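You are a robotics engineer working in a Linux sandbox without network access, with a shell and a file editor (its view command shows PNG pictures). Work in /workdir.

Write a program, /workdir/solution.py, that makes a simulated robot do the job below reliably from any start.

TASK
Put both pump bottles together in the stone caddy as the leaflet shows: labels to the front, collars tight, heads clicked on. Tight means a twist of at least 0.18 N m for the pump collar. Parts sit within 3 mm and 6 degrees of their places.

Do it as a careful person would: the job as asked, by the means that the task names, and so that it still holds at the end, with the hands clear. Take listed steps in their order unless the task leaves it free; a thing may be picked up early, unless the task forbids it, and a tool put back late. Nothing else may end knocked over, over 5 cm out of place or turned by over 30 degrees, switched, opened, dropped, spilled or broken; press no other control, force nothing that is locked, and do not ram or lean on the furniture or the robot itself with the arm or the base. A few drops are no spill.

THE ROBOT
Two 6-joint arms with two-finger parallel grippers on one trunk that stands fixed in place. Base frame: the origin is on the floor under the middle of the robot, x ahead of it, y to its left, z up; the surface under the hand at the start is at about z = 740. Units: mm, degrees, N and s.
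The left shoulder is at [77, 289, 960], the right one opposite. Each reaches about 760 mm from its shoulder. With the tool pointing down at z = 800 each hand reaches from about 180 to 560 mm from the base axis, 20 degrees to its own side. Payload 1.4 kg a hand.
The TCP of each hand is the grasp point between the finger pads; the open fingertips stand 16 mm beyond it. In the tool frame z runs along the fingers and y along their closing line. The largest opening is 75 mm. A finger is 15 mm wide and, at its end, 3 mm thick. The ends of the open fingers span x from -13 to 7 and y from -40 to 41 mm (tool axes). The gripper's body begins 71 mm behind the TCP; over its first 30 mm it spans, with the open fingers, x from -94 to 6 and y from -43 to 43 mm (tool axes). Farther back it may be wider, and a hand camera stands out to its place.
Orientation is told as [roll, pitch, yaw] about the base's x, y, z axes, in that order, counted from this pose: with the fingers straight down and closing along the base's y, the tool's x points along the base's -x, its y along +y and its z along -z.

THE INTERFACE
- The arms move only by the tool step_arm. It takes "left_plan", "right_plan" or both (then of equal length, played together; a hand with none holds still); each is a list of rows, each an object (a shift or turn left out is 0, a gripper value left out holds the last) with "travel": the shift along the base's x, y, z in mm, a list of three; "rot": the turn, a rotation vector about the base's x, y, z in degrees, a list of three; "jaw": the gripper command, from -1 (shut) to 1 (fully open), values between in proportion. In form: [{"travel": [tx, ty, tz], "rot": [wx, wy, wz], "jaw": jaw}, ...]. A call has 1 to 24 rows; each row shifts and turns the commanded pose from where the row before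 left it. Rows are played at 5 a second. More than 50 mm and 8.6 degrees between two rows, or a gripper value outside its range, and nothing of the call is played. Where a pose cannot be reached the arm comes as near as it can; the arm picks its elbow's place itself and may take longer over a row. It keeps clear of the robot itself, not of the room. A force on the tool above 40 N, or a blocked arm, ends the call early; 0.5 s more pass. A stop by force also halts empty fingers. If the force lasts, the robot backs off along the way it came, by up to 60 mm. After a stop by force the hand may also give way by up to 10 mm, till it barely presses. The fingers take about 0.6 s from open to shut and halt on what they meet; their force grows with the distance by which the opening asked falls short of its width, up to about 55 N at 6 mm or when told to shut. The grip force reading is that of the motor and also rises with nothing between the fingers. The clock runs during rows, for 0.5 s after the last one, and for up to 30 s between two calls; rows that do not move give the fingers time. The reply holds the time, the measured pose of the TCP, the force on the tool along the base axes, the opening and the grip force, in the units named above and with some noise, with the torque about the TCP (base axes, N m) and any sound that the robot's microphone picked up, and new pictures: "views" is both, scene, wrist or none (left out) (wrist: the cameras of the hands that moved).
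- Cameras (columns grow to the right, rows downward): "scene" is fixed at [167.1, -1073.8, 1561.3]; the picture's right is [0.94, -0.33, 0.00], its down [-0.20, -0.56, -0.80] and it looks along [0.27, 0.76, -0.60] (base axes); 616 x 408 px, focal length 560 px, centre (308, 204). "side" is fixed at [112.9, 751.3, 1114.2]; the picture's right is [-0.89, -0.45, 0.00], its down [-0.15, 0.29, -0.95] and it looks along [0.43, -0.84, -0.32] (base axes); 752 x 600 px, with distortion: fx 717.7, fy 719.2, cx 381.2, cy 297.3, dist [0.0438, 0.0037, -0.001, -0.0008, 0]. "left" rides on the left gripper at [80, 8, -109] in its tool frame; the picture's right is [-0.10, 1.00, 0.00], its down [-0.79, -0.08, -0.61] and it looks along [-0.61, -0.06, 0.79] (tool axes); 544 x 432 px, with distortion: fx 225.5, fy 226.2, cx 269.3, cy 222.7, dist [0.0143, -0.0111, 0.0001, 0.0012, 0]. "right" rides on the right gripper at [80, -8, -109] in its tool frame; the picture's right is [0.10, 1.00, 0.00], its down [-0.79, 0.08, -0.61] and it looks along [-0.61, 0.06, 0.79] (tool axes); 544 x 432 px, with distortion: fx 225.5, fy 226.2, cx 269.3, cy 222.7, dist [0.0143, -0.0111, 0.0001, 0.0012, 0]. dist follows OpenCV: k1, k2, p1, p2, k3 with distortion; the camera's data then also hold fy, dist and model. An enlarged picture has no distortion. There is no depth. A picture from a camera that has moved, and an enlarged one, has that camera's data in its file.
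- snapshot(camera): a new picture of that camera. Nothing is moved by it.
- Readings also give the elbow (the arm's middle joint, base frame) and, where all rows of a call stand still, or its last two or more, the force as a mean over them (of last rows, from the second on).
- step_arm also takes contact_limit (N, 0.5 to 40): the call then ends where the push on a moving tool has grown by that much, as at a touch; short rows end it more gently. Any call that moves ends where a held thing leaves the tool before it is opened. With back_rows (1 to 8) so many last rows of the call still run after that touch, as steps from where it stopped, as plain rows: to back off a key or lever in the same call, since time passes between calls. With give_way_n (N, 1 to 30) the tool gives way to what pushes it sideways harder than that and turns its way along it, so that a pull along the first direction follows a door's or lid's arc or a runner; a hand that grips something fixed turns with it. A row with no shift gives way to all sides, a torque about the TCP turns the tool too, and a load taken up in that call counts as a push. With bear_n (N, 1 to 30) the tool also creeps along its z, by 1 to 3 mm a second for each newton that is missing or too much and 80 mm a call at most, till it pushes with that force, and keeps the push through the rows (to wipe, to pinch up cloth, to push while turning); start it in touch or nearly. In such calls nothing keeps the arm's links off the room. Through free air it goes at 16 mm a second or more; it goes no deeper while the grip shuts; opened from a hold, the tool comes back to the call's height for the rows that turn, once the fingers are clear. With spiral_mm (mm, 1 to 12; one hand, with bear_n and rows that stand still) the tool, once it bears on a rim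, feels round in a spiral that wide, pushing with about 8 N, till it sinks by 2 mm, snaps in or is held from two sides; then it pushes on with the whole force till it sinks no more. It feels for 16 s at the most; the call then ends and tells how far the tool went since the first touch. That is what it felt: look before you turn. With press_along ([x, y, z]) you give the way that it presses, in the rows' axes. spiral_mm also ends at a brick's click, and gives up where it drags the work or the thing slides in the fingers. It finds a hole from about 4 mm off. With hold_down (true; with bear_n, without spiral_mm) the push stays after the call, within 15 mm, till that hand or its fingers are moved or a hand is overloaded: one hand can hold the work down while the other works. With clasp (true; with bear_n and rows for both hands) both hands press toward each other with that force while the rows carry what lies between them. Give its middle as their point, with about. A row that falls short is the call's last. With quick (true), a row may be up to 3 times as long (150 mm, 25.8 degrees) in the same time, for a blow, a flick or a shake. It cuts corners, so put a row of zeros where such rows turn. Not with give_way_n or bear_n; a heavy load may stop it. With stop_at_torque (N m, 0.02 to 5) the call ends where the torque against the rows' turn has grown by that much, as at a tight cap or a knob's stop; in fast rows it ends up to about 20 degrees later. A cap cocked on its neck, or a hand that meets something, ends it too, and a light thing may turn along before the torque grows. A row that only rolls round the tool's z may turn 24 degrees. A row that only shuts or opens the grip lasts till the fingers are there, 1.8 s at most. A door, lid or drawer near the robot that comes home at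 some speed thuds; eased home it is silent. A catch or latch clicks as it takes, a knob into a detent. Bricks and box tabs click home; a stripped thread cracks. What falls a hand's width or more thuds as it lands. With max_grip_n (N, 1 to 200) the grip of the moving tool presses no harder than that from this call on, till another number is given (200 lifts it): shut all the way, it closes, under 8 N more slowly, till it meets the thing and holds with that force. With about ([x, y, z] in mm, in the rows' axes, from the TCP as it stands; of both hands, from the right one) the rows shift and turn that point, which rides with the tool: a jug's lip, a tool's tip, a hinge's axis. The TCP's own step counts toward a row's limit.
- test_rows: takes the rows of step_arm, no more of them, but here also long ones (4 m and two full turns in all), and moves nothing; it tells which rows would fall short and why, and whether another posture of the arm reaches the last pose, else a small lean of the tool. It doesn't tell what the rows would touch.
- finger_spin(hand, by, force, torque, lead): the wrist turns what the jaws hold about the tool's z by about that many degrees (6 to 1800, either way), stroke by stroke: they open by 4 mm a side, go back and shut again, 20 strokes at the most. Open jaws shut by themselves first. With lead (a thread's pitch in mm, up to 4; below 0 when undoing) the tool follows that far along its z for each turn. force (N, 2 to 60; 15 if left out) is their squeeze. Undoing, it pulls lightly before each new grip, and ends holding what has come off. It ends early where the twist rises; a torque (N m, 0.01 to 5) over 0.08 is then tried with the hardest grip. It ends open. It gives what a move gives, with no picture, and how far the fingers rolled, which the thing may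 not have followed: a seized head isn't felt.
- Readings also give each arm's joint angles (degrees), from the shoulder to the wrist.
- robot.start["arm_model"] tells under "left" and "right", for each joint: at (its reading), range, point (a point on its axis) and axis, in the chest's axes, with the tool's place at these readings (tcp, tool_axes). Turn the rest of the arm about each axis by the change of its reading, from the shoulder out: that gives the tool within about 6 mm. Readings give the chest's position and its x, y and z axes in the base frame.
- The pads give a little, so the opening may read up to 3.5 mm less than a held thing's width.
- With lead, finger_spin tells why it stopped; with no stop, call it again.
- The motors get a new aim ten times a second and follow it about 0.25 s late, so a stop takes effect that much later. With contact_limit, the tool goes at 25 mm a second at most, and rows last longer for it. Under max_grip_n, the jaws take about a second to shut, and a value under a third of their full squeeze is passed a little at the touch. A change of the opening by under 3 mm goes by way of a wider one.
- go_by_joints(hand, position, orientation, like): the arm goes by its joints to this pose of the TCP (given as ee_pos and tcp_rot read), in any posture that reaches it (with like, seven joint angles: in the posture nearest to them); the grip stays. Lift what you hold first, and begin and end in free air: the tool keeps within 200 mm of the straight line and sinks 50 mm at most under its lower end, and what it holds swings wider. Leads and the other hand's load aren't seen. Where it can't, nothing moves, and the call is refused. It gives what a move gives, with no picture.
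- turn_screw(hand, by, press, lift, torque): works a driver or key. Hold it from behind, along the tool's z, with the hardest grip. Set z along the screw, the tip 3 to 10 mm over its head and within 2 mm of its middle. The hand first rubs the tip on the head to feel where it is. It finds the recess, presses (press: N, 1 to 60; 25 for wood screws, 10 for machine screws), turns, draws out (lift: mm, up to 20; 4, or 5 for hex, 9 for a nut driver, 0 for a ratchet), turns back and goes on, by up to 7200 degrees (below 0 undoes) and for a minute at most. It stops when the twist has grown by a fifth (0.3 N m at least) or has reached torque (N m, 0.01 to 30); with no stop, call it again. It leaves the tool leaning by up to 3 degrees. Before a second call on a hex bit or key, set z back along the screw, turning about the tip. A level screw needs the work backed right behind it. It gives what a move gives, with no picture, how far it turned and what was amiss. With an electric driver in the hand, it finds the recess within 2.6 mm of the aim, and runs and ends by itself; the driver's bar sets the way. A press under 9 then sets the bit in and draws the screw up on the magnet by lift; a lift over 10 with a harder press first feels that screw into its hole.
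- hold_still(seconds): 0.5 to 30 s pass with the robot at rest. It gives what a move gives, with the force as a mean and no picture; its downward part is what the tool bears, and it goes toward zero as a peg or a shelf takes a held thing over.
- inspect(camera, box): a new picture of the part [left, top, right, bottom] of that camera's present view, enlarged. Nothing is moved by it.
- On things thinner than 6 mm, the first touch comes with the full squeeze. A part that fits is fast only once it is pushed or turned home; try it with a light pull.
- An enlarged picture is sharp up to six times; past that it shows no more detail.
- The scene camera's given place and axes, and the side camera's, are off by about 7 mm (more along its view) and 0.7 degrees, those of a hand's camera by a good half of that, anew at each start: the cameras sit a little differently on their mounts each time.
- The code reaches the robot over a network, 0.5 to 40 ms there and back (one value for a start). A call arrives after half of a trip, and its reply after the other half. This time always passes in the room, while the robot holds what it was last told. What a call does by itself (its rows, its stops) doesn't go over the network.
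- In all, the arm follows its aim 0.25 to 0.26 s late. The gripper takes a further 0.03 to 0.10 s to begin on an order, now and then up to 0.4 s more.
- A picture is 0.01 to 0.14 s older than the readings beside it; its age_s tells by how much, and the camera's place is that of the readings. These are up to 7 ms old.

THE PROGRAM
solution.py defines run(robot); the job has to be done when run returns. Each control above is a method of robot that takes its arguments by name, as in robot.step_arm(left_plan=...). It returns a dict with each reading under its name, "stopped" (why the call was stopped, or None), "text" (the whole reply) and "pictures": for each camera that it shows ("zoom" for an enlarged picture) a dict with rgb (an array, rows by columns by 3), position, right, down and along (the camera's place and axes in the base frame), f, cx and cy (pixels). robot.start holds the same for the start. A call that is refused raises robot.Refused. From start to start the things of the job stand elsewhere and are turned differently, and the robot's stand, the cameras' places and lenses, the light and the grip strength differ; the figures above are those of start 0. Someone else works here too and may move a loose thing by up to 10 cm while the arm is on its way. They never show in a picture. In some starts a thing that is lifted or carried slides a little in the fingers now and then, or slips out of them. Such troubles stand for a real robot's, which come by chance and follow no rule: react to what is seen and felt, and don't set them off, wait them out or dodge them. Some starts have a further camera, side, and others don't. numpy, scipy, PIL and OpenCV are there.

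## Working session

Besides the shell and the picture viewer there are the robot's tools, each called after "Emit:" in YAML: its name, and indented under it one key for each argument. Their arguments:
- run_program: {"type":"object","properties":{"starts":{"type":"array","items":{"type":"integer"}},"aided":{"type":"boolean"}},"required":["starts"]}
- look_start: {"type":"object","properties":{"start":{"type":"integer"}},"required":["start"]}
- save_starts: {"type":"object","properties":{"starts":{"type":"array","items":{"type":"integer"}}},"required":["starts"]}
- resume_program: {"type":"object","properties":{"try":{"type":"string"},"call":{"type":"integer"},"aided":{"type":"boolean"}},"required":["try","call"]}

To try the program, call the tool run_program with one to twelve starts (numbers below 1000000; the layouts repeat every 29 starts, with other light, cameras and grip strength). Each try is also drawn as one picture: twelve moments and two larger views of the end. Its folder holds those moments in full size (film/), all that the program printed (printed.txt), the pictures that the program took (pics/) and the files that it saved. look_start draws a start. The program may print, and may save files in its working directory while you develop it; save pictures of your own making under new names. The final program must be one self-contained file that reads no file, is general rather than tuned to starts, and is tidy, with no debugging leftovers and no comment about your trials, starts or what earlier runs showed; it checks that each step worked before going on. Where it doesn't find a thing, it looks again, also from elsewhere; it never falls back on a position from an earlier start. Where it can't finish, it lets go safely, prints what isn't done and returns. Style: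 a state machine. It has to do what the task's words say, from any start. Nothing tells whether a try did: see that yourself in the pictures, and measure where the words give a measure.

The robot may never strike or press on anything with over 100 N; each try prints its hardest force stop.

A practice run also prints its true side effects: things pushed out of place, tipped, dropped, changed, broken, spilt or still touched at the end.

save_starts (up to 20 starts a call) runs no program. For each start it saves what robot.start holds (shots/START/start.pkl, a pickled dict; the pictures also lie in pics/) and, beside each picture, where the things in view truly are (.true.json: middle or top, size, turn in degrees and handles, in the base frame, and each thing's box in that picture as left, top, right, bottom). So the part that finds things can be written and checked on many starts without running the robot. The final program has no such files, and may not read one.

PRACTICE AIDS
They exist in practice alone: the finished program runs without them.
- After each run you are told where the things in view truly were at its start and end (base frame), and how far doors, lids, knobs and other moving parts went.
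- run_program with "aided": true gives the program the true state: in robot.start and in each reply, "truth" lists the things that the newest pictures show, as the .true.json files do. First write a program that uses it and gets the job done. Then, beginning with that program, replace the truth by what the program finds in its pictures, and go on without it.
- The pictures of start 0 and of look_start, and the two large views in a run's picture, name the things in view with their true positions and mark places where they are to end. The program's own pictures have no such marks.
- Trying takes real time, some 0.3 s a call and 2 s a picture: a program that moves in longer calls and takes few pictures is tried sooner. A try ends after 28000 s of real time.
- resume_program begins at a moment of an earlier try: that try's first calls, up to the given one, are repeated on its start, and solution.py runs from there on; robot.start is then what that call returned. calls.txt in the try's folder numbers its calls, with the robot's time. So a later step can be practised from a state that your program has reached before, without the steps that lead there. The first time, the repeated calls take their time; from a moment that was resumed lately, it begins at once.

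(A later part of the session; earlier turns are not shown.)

Emit:
run_program:
  starts: [2001,2002,2003,2004,2006,2007,2016,2017,2018,2019,2020,2021]

```text
start 2001: the program ran to its end; ended at 766 s after 584 calls; force stops 0; side effects: none; picture: runs/041_start2001/film.png
truly, at the start (base frame, mm): stone caddy middle [503.0, -45.0, 756.0], turned -111.0 degrees; hand wash bottle middle [620.0, 161.0, 794.0], turned -94.0 degrees; pump barrel middle [330.0, -395.0, 751.0], turned -19.0 degrees; pump spring middle [547.0, -380.0, 753.0], turned 36.0 degrees; pump piston middle [497.0, -222.0, 764.0], turned 51.0 degrees; dish soap bottle middle [575.0, 246.0, 794.0], turned -108.0 degrees; pump barrel middle [344.0, -174.0, 752.0], turned 158.0 degrees; pump spring middle [696.0, -201.0, 753.0], turned -99.0 degrees; pump piston middle [694.0, -71.0, 764.0], turned 157.0 degrees; pump collar middle [323.0, 46.0, 755.0], turned -71.0 degrees; pump head middle [487.0, 177.0, 752.0], turned 162.0 degrees; pump collar middle [380.0, 134.0, 755.0], turned -58.0 degrees; pump head middle [388.0, 331.0, 752.0], turned -85.0 degrees; pump stand middle [572.0, -265.0, 778.0], turned -90.0 degrees
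truly, at the end (base frame, mm): stone caddy middle [503.0, -45.0, 756.0], turned -111.0 degrees; hand wash bottle middle [522.0, 3.0, 802.0], turned -112.0 degrees; pump barrel middle [522.0, 3.0, 815.0], turned 91.0 degrees; pump spring middle [521.0, 4.0, 843.0], turned 15.0 degrees; pump piston middle [522.0, 3.0, 880.0], turned 141.0 degrees; dish soap bottle middle [484.0, -94.0, 802.0], turned -112.0 degrees; pump barrel middle [484.0, -94.0, 815.0], turned 68.0 degrees; pump spring middle [484.0, -95.0, 843.0], turned -65.0 degrees; pump piston middle [484.0, -94.0, 880.0], turned 79.0 degrees; pump collar middle [522.0, 3.0, 858.0], turned -173.0 degrees; pump head middle [475.0, -90.0, 906.0], turned -109.0 degrees; pump collar middle [484.0, -94.0, 858.0], turned -130.0 degrees; pump head middle [512.0, 7.0, 906.0], turned -112.0 degrees; pump stand middle [572.0, -265.0, 778.0], turned -90.0 degrees
Both pump bottles are put together.

start 2002: the program ran to its end; ended at 841 s after 677 calls; force stops 0; side effects: none; picture: runs/041_start2002/film.png
truly, at the start (base frame, mm): stone caddy middle [570.0, -203.0, 756.0], turned -25.0 degrees; hand wash bottle middle [532.0, 21.0, 794.0], turned -113.0 degrees; pump barrel middle [714.0, -546.0, 752.0], turned 27.0 degrees; pump spring middle [499.0, -538.0, 753.0], turned 172.0 degrees; pump piston middle [401.0, -444.0, 764.0], turned -16.0 degrees; dish soap bottle middle [558.0, 150.0, 794.0], turned -90.0 degrees; pump barrel middle [394.0, -223.0, 752.0], turned -24.0 degrees; pump spring middle [397.0, -572.0, 753.0], turned -63.0 degrees; pump piston middle [567.0, -642.0, 764.0], turned 4.0 degrees; pump collar middle [416.0, -25.0, 755.0], turned -73.0 degrees;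 pump head middle [453.0, 141.0, 752.0], turned -102.0 degrees; pump collar middle [454.0, 72.0, 755.0], turned -74.0 degrees; pump head middle [562.0, 219.0, 752.0], turned -74.0 degrees
truly, at the end (base frame, mm): stone caddy middle [570.0, -203.0, 756.0], turned -25.0 degrees; hand wash bottle middle [522.0, -181.0, 802.0], turned -27.0 degrees; pump piston middle [617.0, -224.0, 880.0], turned -25.0 degrees; dish soap bottle middle [617.0, -224.0, 802.0], turned -26.0 degrees; pump piston middle [523.0, -181.0, 880.0], turned -14.0 degrees; pump collar middle [522.0, -181.0, 858.0], turned -89.0 degrees; pump head middle [518.0, -190.0, 905.0], turned -25.0 degrees; pump collar middle [617.0, -224.0, 858.0], turned -79.0 degrees; pump head middle [612.0, -233.0, 906.0], turned -25.0 degrees
Setback in approach: the head is not where it was.
Both pump bottles are put together.

start 2003: the program ran to its end; ended at 797 s after 610 calls; force stops 0; side effects: none; picture: runs/041_start2003/film.png
truly, at the start (base frame, mm): stone caddy middle [521.0, -40.0, 756.0], turned -95.0 degrees; hand wash bottle middle [498.0, 114.0, 794.0], turned -58.0 degrees; pump barrel middle [509.0, -424.0, 752.0], turned 115.0 degrees; pump spring middle [317.0, -153.0, 753.0], turned -68.0 degrees; pump piston middle [499.0, -198.0, 764.0], turned -121.0 degrees; dish soap bottle middle [645.0, 193.0, 794.0], turned -63.0 degrees; pump barrel middle [394.0, -159.0, 751.0], turned -14.0 degrees; pump spring middle [617.0, 3.0, 753.0], turned 69.0 degrees; pump piston middle [671.0, -201.0, 764.0], turned -8.0 degrees; pump collar middle [321.0, 49.0, 755.0], turned -84.0 degrees; pump head middle [410.0, 271.0, 752.0], turned 163.0 degrees; pump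 collar middle [349.0, 183.0, 755.0], turned -100.0 degrees; pump head middle [537.0, 350.0, 752.0], turned -55.0 degrees; pump stand middle [572.0, -265.0, 778.0], turned -90.0 degrees
truly, at the end (base frame, mm): stone caddy middle [521.0, -40.0, 756.0], turned -95.0 degrees; hand wash bottle middle [526.0, 12.0, 802.0], turned -96.0 degrees; pump piston middle [526.0, 12.0, 880.0], turned -92.0 degrees; dish soap bottle middle [516.0, -92.0, 802.0], turned -96.0 degrees; pump piston middle [517.0, -92.0, 880.0], turned -37.0 degrees; pump collar middle [526.0, 12.0, 858.0], turned -33.0 degrees; pump head middle [506.0, -91.0, 906.0], turned -93.0 degrees; pump collar middle [516.0, -92.0, 858.0], turned -159.0 degrees; pump head middle [515.0, 13.0, 906.0], turned -96.0 degrees; pump stand middle [572.0, -265.0, 778.0], turned -90.0 degrees
Setback in approach: the head is not where it was.
Both pump bottles are put together.

start 2004: the program ran to its end; ended at 737 s after 560 calls; force stops 0; side effects: none; picture: runs/041_start2004/film.png
truly, at the start (base frame, mm): stone caddy middle [436.0, -164.0, 756.0], turned -100.0 degrees; hand wash bottle middle [540.0, 73.0, 794.0], turned -48.0 degrees; pump barrel middle [704.0, -369.0, 752.0], turned 164.0 degrees; pump spring middle [398.0, -343.0, 753.0], turned 76.0 degrees; pump piston middle [556.0, -578.0, 764.0], turned 12.0 degrees; dish soap bottle middle [583.0, 197.0, 794.0], turned -106.0 degrees; pump barrel middle [354.0, -462.0, 751.0], turned 18.0 degrees; pump spring middle [291.0, -450.0, 753.0], turned -45.0 degrees; pump piston middle [348.0, -345.0, 764.0], turned -124.0 degrees; pump collar middle [398.0, -10.0, 755.0], turned -117.0 degrees; pump head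 middle [327.0, 97.0, 752.0], turned -51.0 degrees; pump collar middle [422.0, 69.0, 755.0], turned -59.0 degrees; pump head middle [350.0, 211.0, 752.0], turned -81.0 degrees; pump stand middle [572.0, -365.0, 778.0], turned -90.0 degrees
truly, at the end (base frame, mm): stone caddy middle [436.0, -164.0, 756.0], turned -100.0 degrees; hand wash bottle middle [445.0, -113.0, 802.0], turned -102.0 degrees; pump barrel middle [427.0, -215.0, 815.0], turned 56.0 degrees; pump spring middle [445.0, -114.0, 843.0], turned 59.0 degrees; pump piston middle [428.0, -215.0, 880.0], turned 1.0 degrees; dish soap bottle middle [427.0, -215.0, 802.0], turned -101.0 degrees; pump barrel middle [445.0, -113.0, 815.0], turned 56.0 degrees; pump spring middle [427.0, -216.0, 843.0], turned -34.0 degrees; pump piston middle [445.0, -113.0, 880.0], turned -66.0 degrees; pump collar middle [445.0, -113.0, 858.0], turned -115.0 degrees; pump head middle [435.0, -112.0, 907.0], turned -101.0 degrees; pump collar middle [427.0, -215.0, 858.0], turned -142.0 degrees; pump head middle [417.0, -214.0, 906.0], turned -99.0 degrees; pump stand middle [572.0, -365.0, 778.0], turned -90.0 degrees
Both pump bottles are put together.

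start 2006: the program ran to its end; ended at 806 s after 613 calls; force stops 0; side effects: none; picture: runs/041_start2006/film.png
truly, at the start (base frame, mm): stone caddy middle [550.0, -92.0, 756.0], turned -70.0 degrees; hand wash bottle middle [492.0, 79.0, 794.0], turned 7.0 degrees; pump barrel middle [608.0, -444.0, 752.0], turned 49.0 degrees; pump spring middle [481.0, -345.0, 753.0], turned 129.0 degrees; pump piston middle [408.0, -219.0, 764.0], turned -96.0 degrees; dish soap bottle middle [668.0, 198.0, 794.0], turned 111.0 degrees; pump barrel middle [407.0, -159.0, 752.0], turned 117.0 degrees; pump spring middle [662.0, -137.0, 753.0], turned 104.0 degrees; pump piston middle [365.0, -402.0, 764.0], turned 44.0 degrees; pump collar middle [381.0, -43.0, 755.0], turned 155.0 degrees; pump head middle [494.0, 185.0, 752.0], turned -60.0 degrees; pump collar middle [412.0, 124.0, 755.0], turned 112.0 degrees; pump head middle [447.0, 315.0, 752.0], turned -112.0 degrees; pump stand middle [622.0, -315.0, 778.0], turned -90.0 degrees
truly, at the end (base frame, mm): stone caddy middle [550.0, -92.0, 756.0], turned -70.0 degrees; hand wash bottle middle [532.0, -43.0, 802.0], turned -71.0 degrees; pump barrel middle [569.0, -140.0, 815.0], turned 39.0 degrees; pump spring middle [531.0, -44.0, 843.0], turned 101.0 degrees; pump piston middle [532.0, -43.0, 880.0], turned -118.0 degrees; dish soap bottle middle [568.0, -141.0, 802.0], turned -71.0 degrees; pump barrel middle [532.0, -43.0, 815.0], turned 176.0 degrees; pump spring middle [568.0, -140.0, 843.0], turned 71.0 degrees; pump piston middle [569.0, -141.0, 880.0], turned 7.0 degrees; pump collar middle [532.0, -43.0, 858.0], turned -177.0 degrees; pump head middle [559.0, -144.0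, 906.0], turned -71.0 degrees; pump collar middle [568.0, -141.0, 858.0], turned 31.0 degrees; pump head middle [522.0, -46.0, 906.0], turned -71.0 degrees; pump stand middle [622.0, -315.0, 778.0], turned -90.0 degrees
Both pump bottles are put together.

start 2007: the program ran to its end; ended at 830 s after 649 calls; force stops 0; side effects: none; picture: runs/041_start2007/film.png
truly, at the start (base frame, mm): stone caddy middle [490.0, -134.0, 756.0], turned -170.0 degrees; hand wash bottle middle [502.0, 54.0, 794.0], turned 103.0 degrees; pump barrel middle [791.0, -299.0, 752.0], turned 52.0 degrees; pump spring middle [519.0, -447.0, 753.0], turned -13.0 degrees; pump piston middle [414.0, -443.0, 764.0], turned -76.0 degrees; dish soap bottle middle [733.0, 151.0, 794.0], turned -107.0 degrees; pump barrel middle [417.0, -517.0, 751.0], turned 29.0 degrees; pump spring middle [404.0, 8.0, 753.0], turned 42.0 degrees; pump piston middle [655.0, -102.0, 764.0], turned 11.0 degrees; pump collar middle [431.0, 62.0, 755.0], turned 14.0 degrees; pump head middle [590.0, 248.0, 752.0], turned -66.0 degrees; pump collar middle [522.0, 160.0, 755.0], turned -95.0 degrees; pump head middle [385.0, 243.0, 752.0], turned -106.0 degrees; pump stand middle [622.0, -315.0, 778.0], turned -90.0 degrees
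truly, at the end (base frame, mm): stone caddy middle [490.0, -134.0, 756.0], turned -170.0 degrees; hand wash bottle middle [541.0, -125.0, 802.0], turned -171.0 degrees; pump barrel middle [541.0, -125.0, 815.0], turned 40.0 degrees; pump spring middle [542.0, -125.0, 843.0], turned 93.0 degrees; pump piston middle [542.0, -126.0, 880.0], turned -79.0 degrees; dish soap bottle middle [439.0, -143.0, 802.0], turned -172.0 degrees; pump barrel middle [439.0, -142.0, 815.0], turned 68.0 degrees; pump spring middle [440.0, -143.0, 843.0], turned 32.0 degrees; pump piston middle [439.0, -143.0, 880.0], turned -93.0 degrees; pump collar middle [541.0, -125.0, 858.0], turned -1.0 degrees; pump head middle [540.0, -115.0, 906.0], turned -171.0 degrees; pump collar middle [439.0, -143.0, 858.0], turned -89.0 degrees; pump head middle [437.0, -132.0, 906.0], turned -171.0 degrees; pump stand middle [620.0, -317.0, 778.0], turned -90.0 degrees
Both pump bottles are put together.

start 2016: the program ran to its end; ended at 850 s after 654 calls; force stops 0; side effects: none; picture: runs/041_start2016/film.png
truly, at the start (base frame, mm): stone caddy middle [574.0, -157.0, 756.0], turned -80.0 degrees; hand wash bottle middle [789.0, -66.0, 794.0], turned -81.0 degrees; pump barrel middle [770.0, -445.0, 752.0], turned 43.0 degrees; pump spring middle [411.0, -112.0, 753.0], turned -101.0 degrees; pump piston middle [764.0, -292.0, 764.0], turned 1.0 degrees; dish soap bottle middle [590.0, 62.0, 794.0], turned -86.0 degrees; pump barrel middle [481.0, -380.0, 752.0], turned 129.0 degrees; pump spring middle [461.0, -301.0, 753.0], turned -154.0 degrees; pump piston middle [450.0, -534.0, 764.0], turned -153.0 degrees; pump collar middle [455.0, -35.0, 755.0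], turned -15.0 degrees; pump head middle [498.0, 114.0, 752.0], turned -106.0 degrees; pump collar middle [498.0, 38.0, 755.0], turned -66.0 degrees; pump head middle [506.0, 203.0, 752.0], turned -105.0 degrees; pump stand middle [672.0, -415.0, 778.0], turned -90.0 degrees
truly, at the end (base frame, mm): stone caddy middle [574.0, -157.0, 756.0], turned -80.0 degrees; hand wash bottle middle [565.0, -106.0, 802.0], turned -81.0 degrees; pump barrel middle [583.0, -208.0, 815.0], turned 48.0 degrees; pump spring middle [582.0, -208.0, 843.0], turned -165.0 degrees; pump piston middle [565.0, -106.0, 880.0], turned -36.0 degrees; dish soap bottle middle [583.0, -208.0, 802.0], turned -81.0 degrees; pump barrel middle [565.0, -106.0, 815.0], turned 65.0 degrees; pump spring middle [564.0, -106.0, 843.0], turned -23.0 degrees; pump piston middle [583.0, -208.0, 880.0], turned 169.0 degrees; pump collar middle [565.0, -106.0, 858.0], turned -20.0 degrees; pump head middle [573.0, -210.0, 906.0], turned -80.0 degrees; pump collar middle [583.0, -208.0, 858.0], turned -149.0 degrees; pump head middle [554.0, -108.0, 906.0], turned -81.0 degrees
Both pump bottles are put together.

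start 2017: the program ran to its end; ended at 780 s after 585 calls; force stops 0; side effects: none; picture: runs/041_start2017/film.png
truly, at the start (base frame, mm): stone caddy middle [475.0, -58.0, 756.0], turned 171.0 degrees; hand wash bottle middle [533.0, 92.0, 794.0], turned -119.0 degrees; pump barrel middle [664.0, -385.0, 752.0], turned 168.0 degrees; pump spring middle [585.0, -190.0, 753.0], turned 56.0 degrees; pump piston middle [326.0, -370.0, 764.0], turned -49.0 degrees; dish soap bottle middle [511.0, 190.0, 794.0], turned -94.0 degrees; pump barrel middle [533.0, -470.0, 752.0], turned 104.0 degrees; pump spring middle [308.0, -170.0, 753.0], turned 170.0 degrees; pump piston middle [457.0, -416.0, 764.0], turned -117.0 degrees; pump collar middle [413.0, 59.0, 755.0], turned 20.0 degrees; pump head middle [527.0, 261.0, 752.0], turned -94.0 degrees; pump collar middle [324.0, 159.0, 755.0], turned -106.0 degrees; pump head middle [488.0, 350.0, 752.0], turned -60.0 degrees; pump stand middle [572.0, -315.0, 778.0], turned -90.0 degrees; leaflet middle [720.0, -18.0, 873.0], turned -91.0 degrees
truly, at the end (base frame, mm): stone caddy middle [475.0, -58.0, 756.0], turned 171.0 degrees; hand wash bottle middle [526.0, -66.0, 802.0], turned 170.0 degrees; pump barrel middle [526.0, -67.0, 815.0], turned 165.0 degrees; pump spring middle [422.0, -50.0, 843.0], turned 135.0 degrees; pump piston middle [424.0, -50.0, 880.0], turned 1.0 degrees; dish soap bottle middle [423.0, -50.0, 802.0], turned 169.0 degrees; pump barrel middle [423.0, -50.0, 815.0], turned 168.0 degrees; pump spring middle [525.0, -66.0, 843.0], turned 93.0 degrees; pump piston middle [526.0, -66.0, 880.0], turned -158.0 degrees; pump collar middle [526.0, -66.0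, 858.0], turned -1.0 degrees; pump head middle [528.0, -56.0, 906.0], turned 170.0 degrees; pump collar middle [423.0, -50.0, 858.0], turned 161.0 degrees; pump head middle [425.0, -40.0, 906.0], turned 170.0 degrees; pump stand middle [572.0, -315.0, 778.0], turned -90.0 degrees
Both pump bottles are put together.

start 2018: the program ran to its end; ended at 774 s after 595 calls; force stops 0; side effects: none; picture: runs/041_start2018/film.png
truly, at the start (base frame, mm): stone caddy middle [470.0, 30.0, 756.0], turned -159.0 degrees; hand wash bottle middle [522.0, 192.0, 794.0], turned 163.0 degrees; pump barrel middle [639.0, 56.0, 752.0], turned -29.0 degrees; pump spring middle [522.0, -109.0, 753.0], turned -113.0 degrees; pump piston middle [441.0, -285.0, 764.0], turned 115.0 degrees; dish soap bottle middle [579.0, 309.0, 794.0], turned -129.0 degrees; pump barrel middle [421.0, -200.0, 752.0], turned 165.0 degrees; pump spring middle [461.0, -109.0, 753.0], turned 169.0 degrees; pump piston middle [629.0, -360.0, 764.0], turned -99.0 degrees; pump collar middle [358.0, 177.0, 755.0], turned -113.0 degrees; pump head middle [459.0, 301.0, 752.0], turned -102.0 degrees; pump collar middle [388.0, 271.0, 755.0], turned -107.0 degrees; pump head middle [468.0, 384.0, 752.0], turned -65.0 degrees; pump stand middle [572.0, -215.0, 778.0], turned -90.0 degrees
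truly, at the end (base frame, mm): stone caddy middle [470.0, 30.0, 756.0], turned -159.0 degrees; hand wash bottle middle [519.0, 49.0, 802.0], turned -160.0 degrees; pump barrel middle [422.0, 11.0, 815.0], turned 73.0 degrees; pump spring middle [421.0, 12.0, 843.0], turned 126.0 degrees; pump piston middle [422.0, 11.0, 880.0], turned 92.0 degrees; dish soap bottle middle [422.0, 11.0, 802.0], turned -160.0 degrees; pump barrel middle [519.0, 49.0, 815.0], turned 81.0 degrees; pump spring middle [519.0, 48.0, 843.0], turned 127.0 degrees; pump piston middle [519.0, 48.0, 880.0], turned -29.0 degrees; pump collar middle [519.0, 49.0, 858.0], turned 168.0 degrees; pump head middle [418.0, 21.0, 906.0], turned -159.0 degrees; pump collar middle [422.0, 11.0, 858.0], turned 162.0 degrees; pump head middle [515.0, 58.0, 906.0], turned -159.0 degrees; pump stand middle [572.0, -215.0, 778.0], turned -90.0 degrees
Both pump bottles are put together.

start 2019: the program ran to its end; ended at 1059 s after 850 calls; force stops 0; side effects: fp rack was pushed out of place; picture: runs/041_start2019/film.png
truly, at the start (base frame, mm): stone caddy middle [600.0, -12.0, 756.0], turned -94.0 degrees; hand wash bottle middle [760.0, 59.0, 794.0], turned -57.0 degrees; pump barrel middle [544.0, -216.0, 752.0], turned 69.0 degrees; pump spring middle [471.0, -97.0, 753.0], turned 173.0 degrees; pump piston middle [710.0, -97.0, 764.0], turned -151.0 degrees; dish soap bottle middle [663.0, 255.0, 794.0], turned -114.0 degrees; pump barrel middle [554.0, -405.0, 752.0], turned 179.0 degrees; pump spring middle [757.0, -319.0, 753.0], turned 158.0 degrees; pump piston middle [416.0, -138.0, 764.0], turned -106.0 degrees; pump collar middle [436.0, -25.0, 755.0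], turned -12.0 degrees; pump head middle [555.0, 262.0, 752.0], turned -110.0 degrees; pump collar middle [494.0, 179.0, 755.0], turned 24.0 degrees; pump head middle [445.0, 314.0, 752.0], turned -59.0 degrees
truly, at the end (base frame, mm): stone caddy middle [599.0, -11.0, 756.0], turned -94.0 degrees; hand wash bottle middle [603.0, 40.0, 802.0], turned -95.0 degrees; pump barrel middle [595.0, -64.0, 815.0], turned 30.0 degrees; pump spring middle [602.0, 41.0, 843.0], turned 126.0 degrees; pump piston middle [595.0, -64.0, 880.0], turned 158.0 degrees; dish soap bottle middle [595.0, -64.0, 802.0], turned -95.0 degrees; pump barrel middle [602.0, 40.0, 815.0], turned 130.0 degrees; pump piston middle [603.0, 40.0, 880.0], turned -29.0 degrees; pump collar middle [602.0, 40.0, 858.0], turned 61.0 degrees; pump head middle [584.0, -63.0, 906.0], turned -95.0 degrees; pump collar middle [595.0, -64.0, 858.0], turned -38.0 degrees; pump head middle [592.0, 41.0, 906.0], turned -94.0 degrees; pump stand middle [496.0, -313.0, 778.0], turned 179.0 degrees
Setback in approach: the amber is not where it was.
Setback in approach: the amber is not where it was.
Setback in carry: the left arm was stopped: stopped in row 1 (left hand): the held thing left the tool; the commanded pose is now the measured one.
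Not done: the stand is not back in its place.

start 2020: the program ran to its end; ended at 855 s after 667 calls; force stops 0; side effects: none; picture: runs/041_start2020/film.png
truly, at the start (base frame, mm): stone caddy middle [427.0, -218.0, 756.0], turned -101.0 degrees; hand wash bottle middle [537.0, -65.0, 794.0], turned 84.0 degrees; pump barrel middle [599.0, -220.0, 752.0], turned 110.0 degrees; pump spring middle [542.0, -508.0, 753.0], turned 127.0 degrees; pump piston middle [321.0, -433.0, 764.0], turned -21.0 degrees; dish soap bottle middle [460.0, 78.0, 794.0], turned 148.0 degrees; pump barrel middle [411.0, -490.0, 752.0], turned 161.0 degrees; pump spring middle [509.0, -436.0, 753.0], turned 50.0 degrees; pump piston middle [555.0, -582.0, 764.0], turned -175.0 degrees; pump collar middle [380.0, -41.0, 755.0], turned 60.0 degrees; pump head middle [440.0, 169.0, 752.0], turned -102.0 degrees; pump collar middle [353.0, 112.0, 755.0], turned 142.0 degrees; pump head middle [330.0, 254.0, 752.0], turned -89.0 degrees
truly, at the end (base frame, mm): stone caddy middle [427.0, -218.0, 756.0], turned -101.0 degrees; hand wash bottle middle [437.0, -166.0, 802.0], turned -102.0 degrees; pump barrel middle [418.0, -268.0, 815.0], turned -32.0 degrees; pump spring middle [437.0, -167.0, 843.0], turned 120.0 degrees; pump piston middle [437.0, -166.0, 880.0], turned -48.0 degrees; dish soap bottle middle [418.0, -269.0, 802.0], turned -102.0 degrees; pump barrel middle [437.0, -166.0, 815.0], turned 37.0 degrees; pump spring middle [418.0, -268.0, 843.0], turned 70.0 degrees; pump piston middle [418.0, -269.0, 880.0], turned 145.0 degrees; pump collar middle [437.0, -166.0, 858.0], turned -53.0 degrees; pump head middle [427.0, -164.0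, 906.0], turned -102.0 degrees; pump collar middle [418.0, -269.0, 858.0], turned 70.0 degrees; pump head middle [408.0, -267.0, 906.0], turned -101.0 degrees; pump stand middle [572.0, -365.0, 778.0], turned -90.0 degrees
Setback in carry: the right arm was stopped: stopped in row 19 (right hand): the held thing left the tool; the commanded pose is now the measured one.
Setback in set_down: the barrel did not stay where it was put.
Both pump bottles are put together.

start 2021: the program ran to its end; ended at 772 s after 584 calls; force stops 0; side effects: none; picture: runs/041_start2021/film.png
truly, at the start (base frame, mm): stone caddy middle [417.0, -187.0, 756.0], turned -1.0 degrees; hand wash bottle middle [676.0, 36.0, 794.0], turned -84.0 degrees; pump barrel middle [493.0, 34.0, 752.0], turned 35.0 degrees; pump spring middle [531.0, -104.0, 753.0], turned 158.0 degrees; pump piston middle [645.0, -285.0, 764.0], turned 91.0 degrees; dish soap bottle middle [595.0, 112.0, 794.0], turned -93.0 degrees; pump barrel middle [615.0, -163.0, 752.0], turned 62.0 degrees; pump spring middle [395.0, -6.0, 753.0], turned -121.0 degrees; pump piston middle [314.0, -272.0, 764.0], turned -79.0 degrees; pump collar middle [338.0, 31.0, 755.0], turned -72.0 degrees; pump head middle [506.0, 137.0, 752.0], turned -20.0 degrees; pump collar middle [338.0, 101.0, 755.0], turned -76.0 degrees; pump head middle [443.0, 278.0, 752.0], turned -124.0 degrees; pump stand middle [572.0, -365.0, 778.0], turned -90.0 degrees
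truly, at the end (base frame, mm): stone caddy middle [417.0, -188.0, 756.0], turned 0.0 degrees; hand wash bottle middle [365.0, -187.0, 802.0], turned -2.0 degrees; pump barrel middle [469.0, -187.0, 815.0], turned 46.0 degrees; pump spring middle [364.0, -187.0, 843.0], turned 75.0 degrees; pump piston middle [364.0, -187.0, 880.0], turned 92.0 degrees; dish soap bottle middle [469.0, -188.0, 802.0], turned -2.0 degrees; pump barrel middle [364.0, -187.0, 815.0], turned 7.0 degrees; pump spring middle [469.0, -186.0, 843.0], turned -176.0 degrees; pump piston middle [469.0, -187.0, 880.0], turned -105.0 degrees; pump collar middle [469.0, -188.0, 858.0], turned -76.0 degrees; pump head middle [469.0, -198.0, 906.0], turned -1.0 degrees; pump collar middle [365.0, -187.0, 858.0], turned -158.0 degrees; pump head middle [364.0, -197.0, 906.0], turned -1.0 degrees; pump stand middle [572.0, -365.0, 778.0], turned -90.0 degrees
Both pump bottles are put together.
```

View /workdir/runs/041_start2019/film.png

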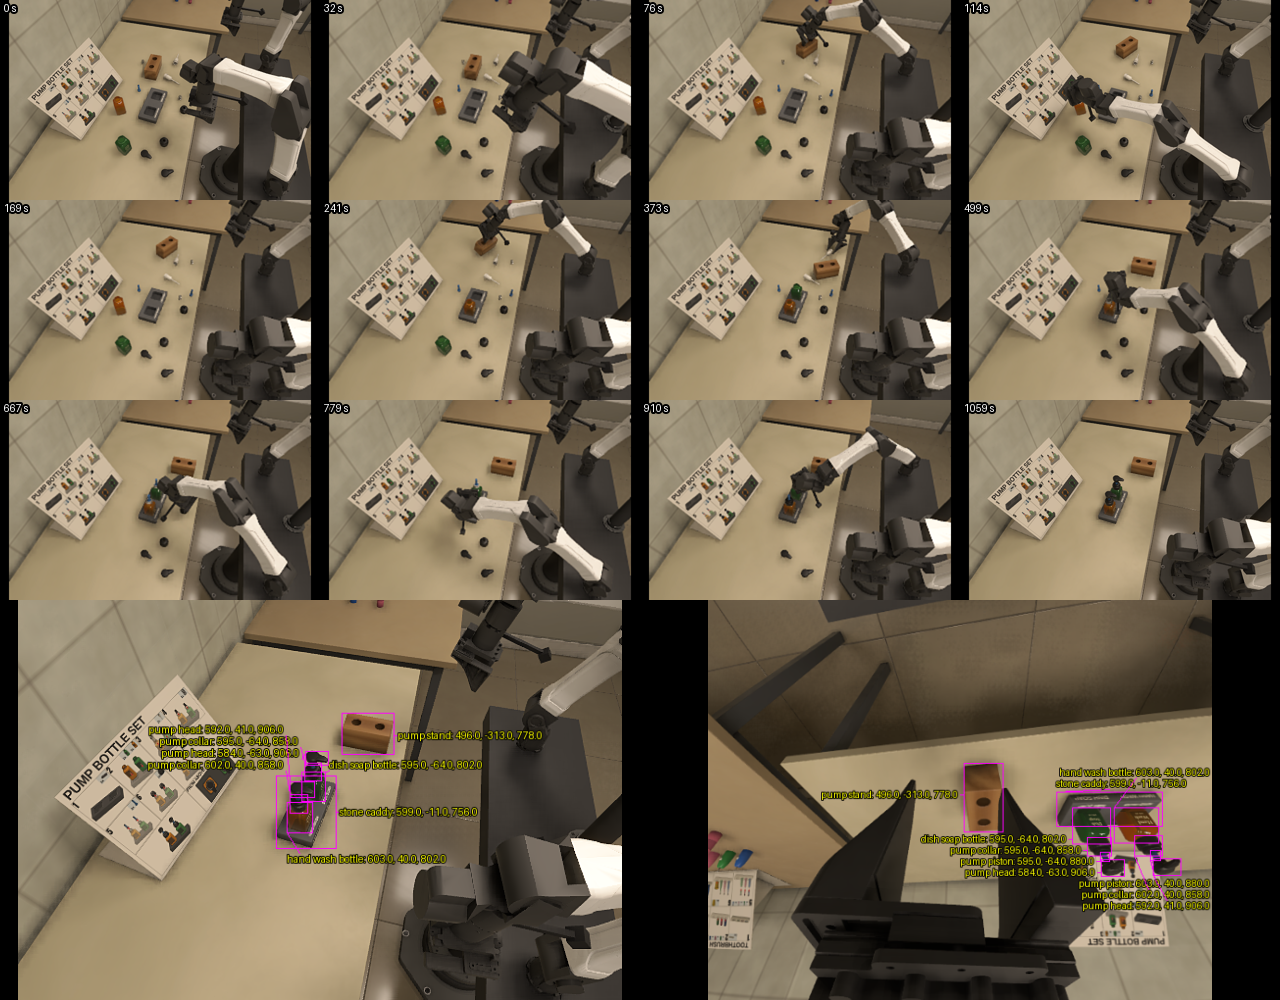

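```bash
cd /workdir; ls runs/041_start2019; ls runs/041_start2019/pics | wc -l; head -c 1500 runs/041_start2019/calls.txt; ls -d runs/*start{18,47,76,105,134} 2>/dev/null; cat dev/B; ls dev; df -h /workdir | tail -1
```

```text
calls.txt
film
film.png
pics
printed.txt
solution.py
634
1 2.1 s step_arm
2 3.8 s step_arm
3 3.8 s snapshot
4 3.8 s snapshot
5 10.4 s inspect
6 11.5 s inspect
7 12.2 s inspect
8 12.5 s inspect
9 13.0 s inspect
10 13.2 s inspect
11 14.1 s inspect
12 14.6 s inspect
13 15.2 s inspect
14 15.9 s inspect
15 16.7 s inspect
16 17.4 s inspect
17 17.6 s inspect
18 17.9 s inspect
19 18.7 s inspect
20 19.8 s inspect
21 20.4 s inspect
22 20.4 s inspect
23 20.6 s inspect
24 20.7 s inspect
25 20.8 s inspect
26 20.9 s inspect
27 21.0 s inspect
28 21.1 s inspect
29 21.3 s inspect
30 21.4 s inspect
31 21.5 s inspect
32 21.6 s inspect
33 21.9 s inspect
34 23.9 s step_arm
35 23.9 s snapshot
36 24.0 s inspect
37 25.3 s inspect
38 26.0 s inspect
39 26.1 s inspect
40 26.2 s inspect
41 26.3 s inspect
42 26.3 s inspect
43 26.4 s inspect
44 26.5 s inspect
45 26.6 s inspect
46 26.7 s inspect
47 26.8 s inspect
48 26.8 s inspect
49 27.1 s inspect
50 32.3 s step_arm
51 32.3 s snapshot
52 32.4 s inspect
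53 32.7 s inspect
54 32.8 s inspect
55 38.5 s step_arm
56 40.3 s step_arm
57 40.3 s snapshot
58 40.4 s inspect
59 41.2 s inspect
60 46.5 s step_arm
61 46.5 s snapshot
62 46.6 s inspect
63 47.0 s inspect
64 56.5 s step_arm
65 56.5 s inspect
66 57.6 s step_arm
67 57.6 s inspect
68 58.6 s step_arm
69 59.3 s step_arm
70 60.4 s step_arm
71 60.4 s inspect
72 61.2 s step_arm
73 61.9 s step_arm
74 63.2 s step_arm
75 64.8 s step_arm
76 66.1 s step_arm
77 66.1 s inspect
78 70.2 s step_arm
79 70.2 s inspect
80 71.4 s step_arm
81 72.2 s step_arm
82 72.2 s inspect
83 73.3 s sruns/021_start47
runs/025_start18
runs/026_start18
runs/031_start47
runs/034_start105
runs/034_start76
runs/038_start134
#!/bin/bash
cd /workdir; python dev/build.py dev/wrap.py dev/state.py dev/trace.py "$@"
B
L
R
aid.py
build.py
errs.py
fake.py
fault.py
faults.json
layouts.py
ld.py
lg.py
lib.py
lint.py
mon.sh
mont.py
ov.sh
ovs.py
params.json
params.py
shapefit.py
springs.py
state.py
sub.py
t.py
t1.py
top.py
trace.py
truecam.py
truecam2.py
wrap.py
yaw.py
/dev/vda        252G   28G   54G  34% /
```

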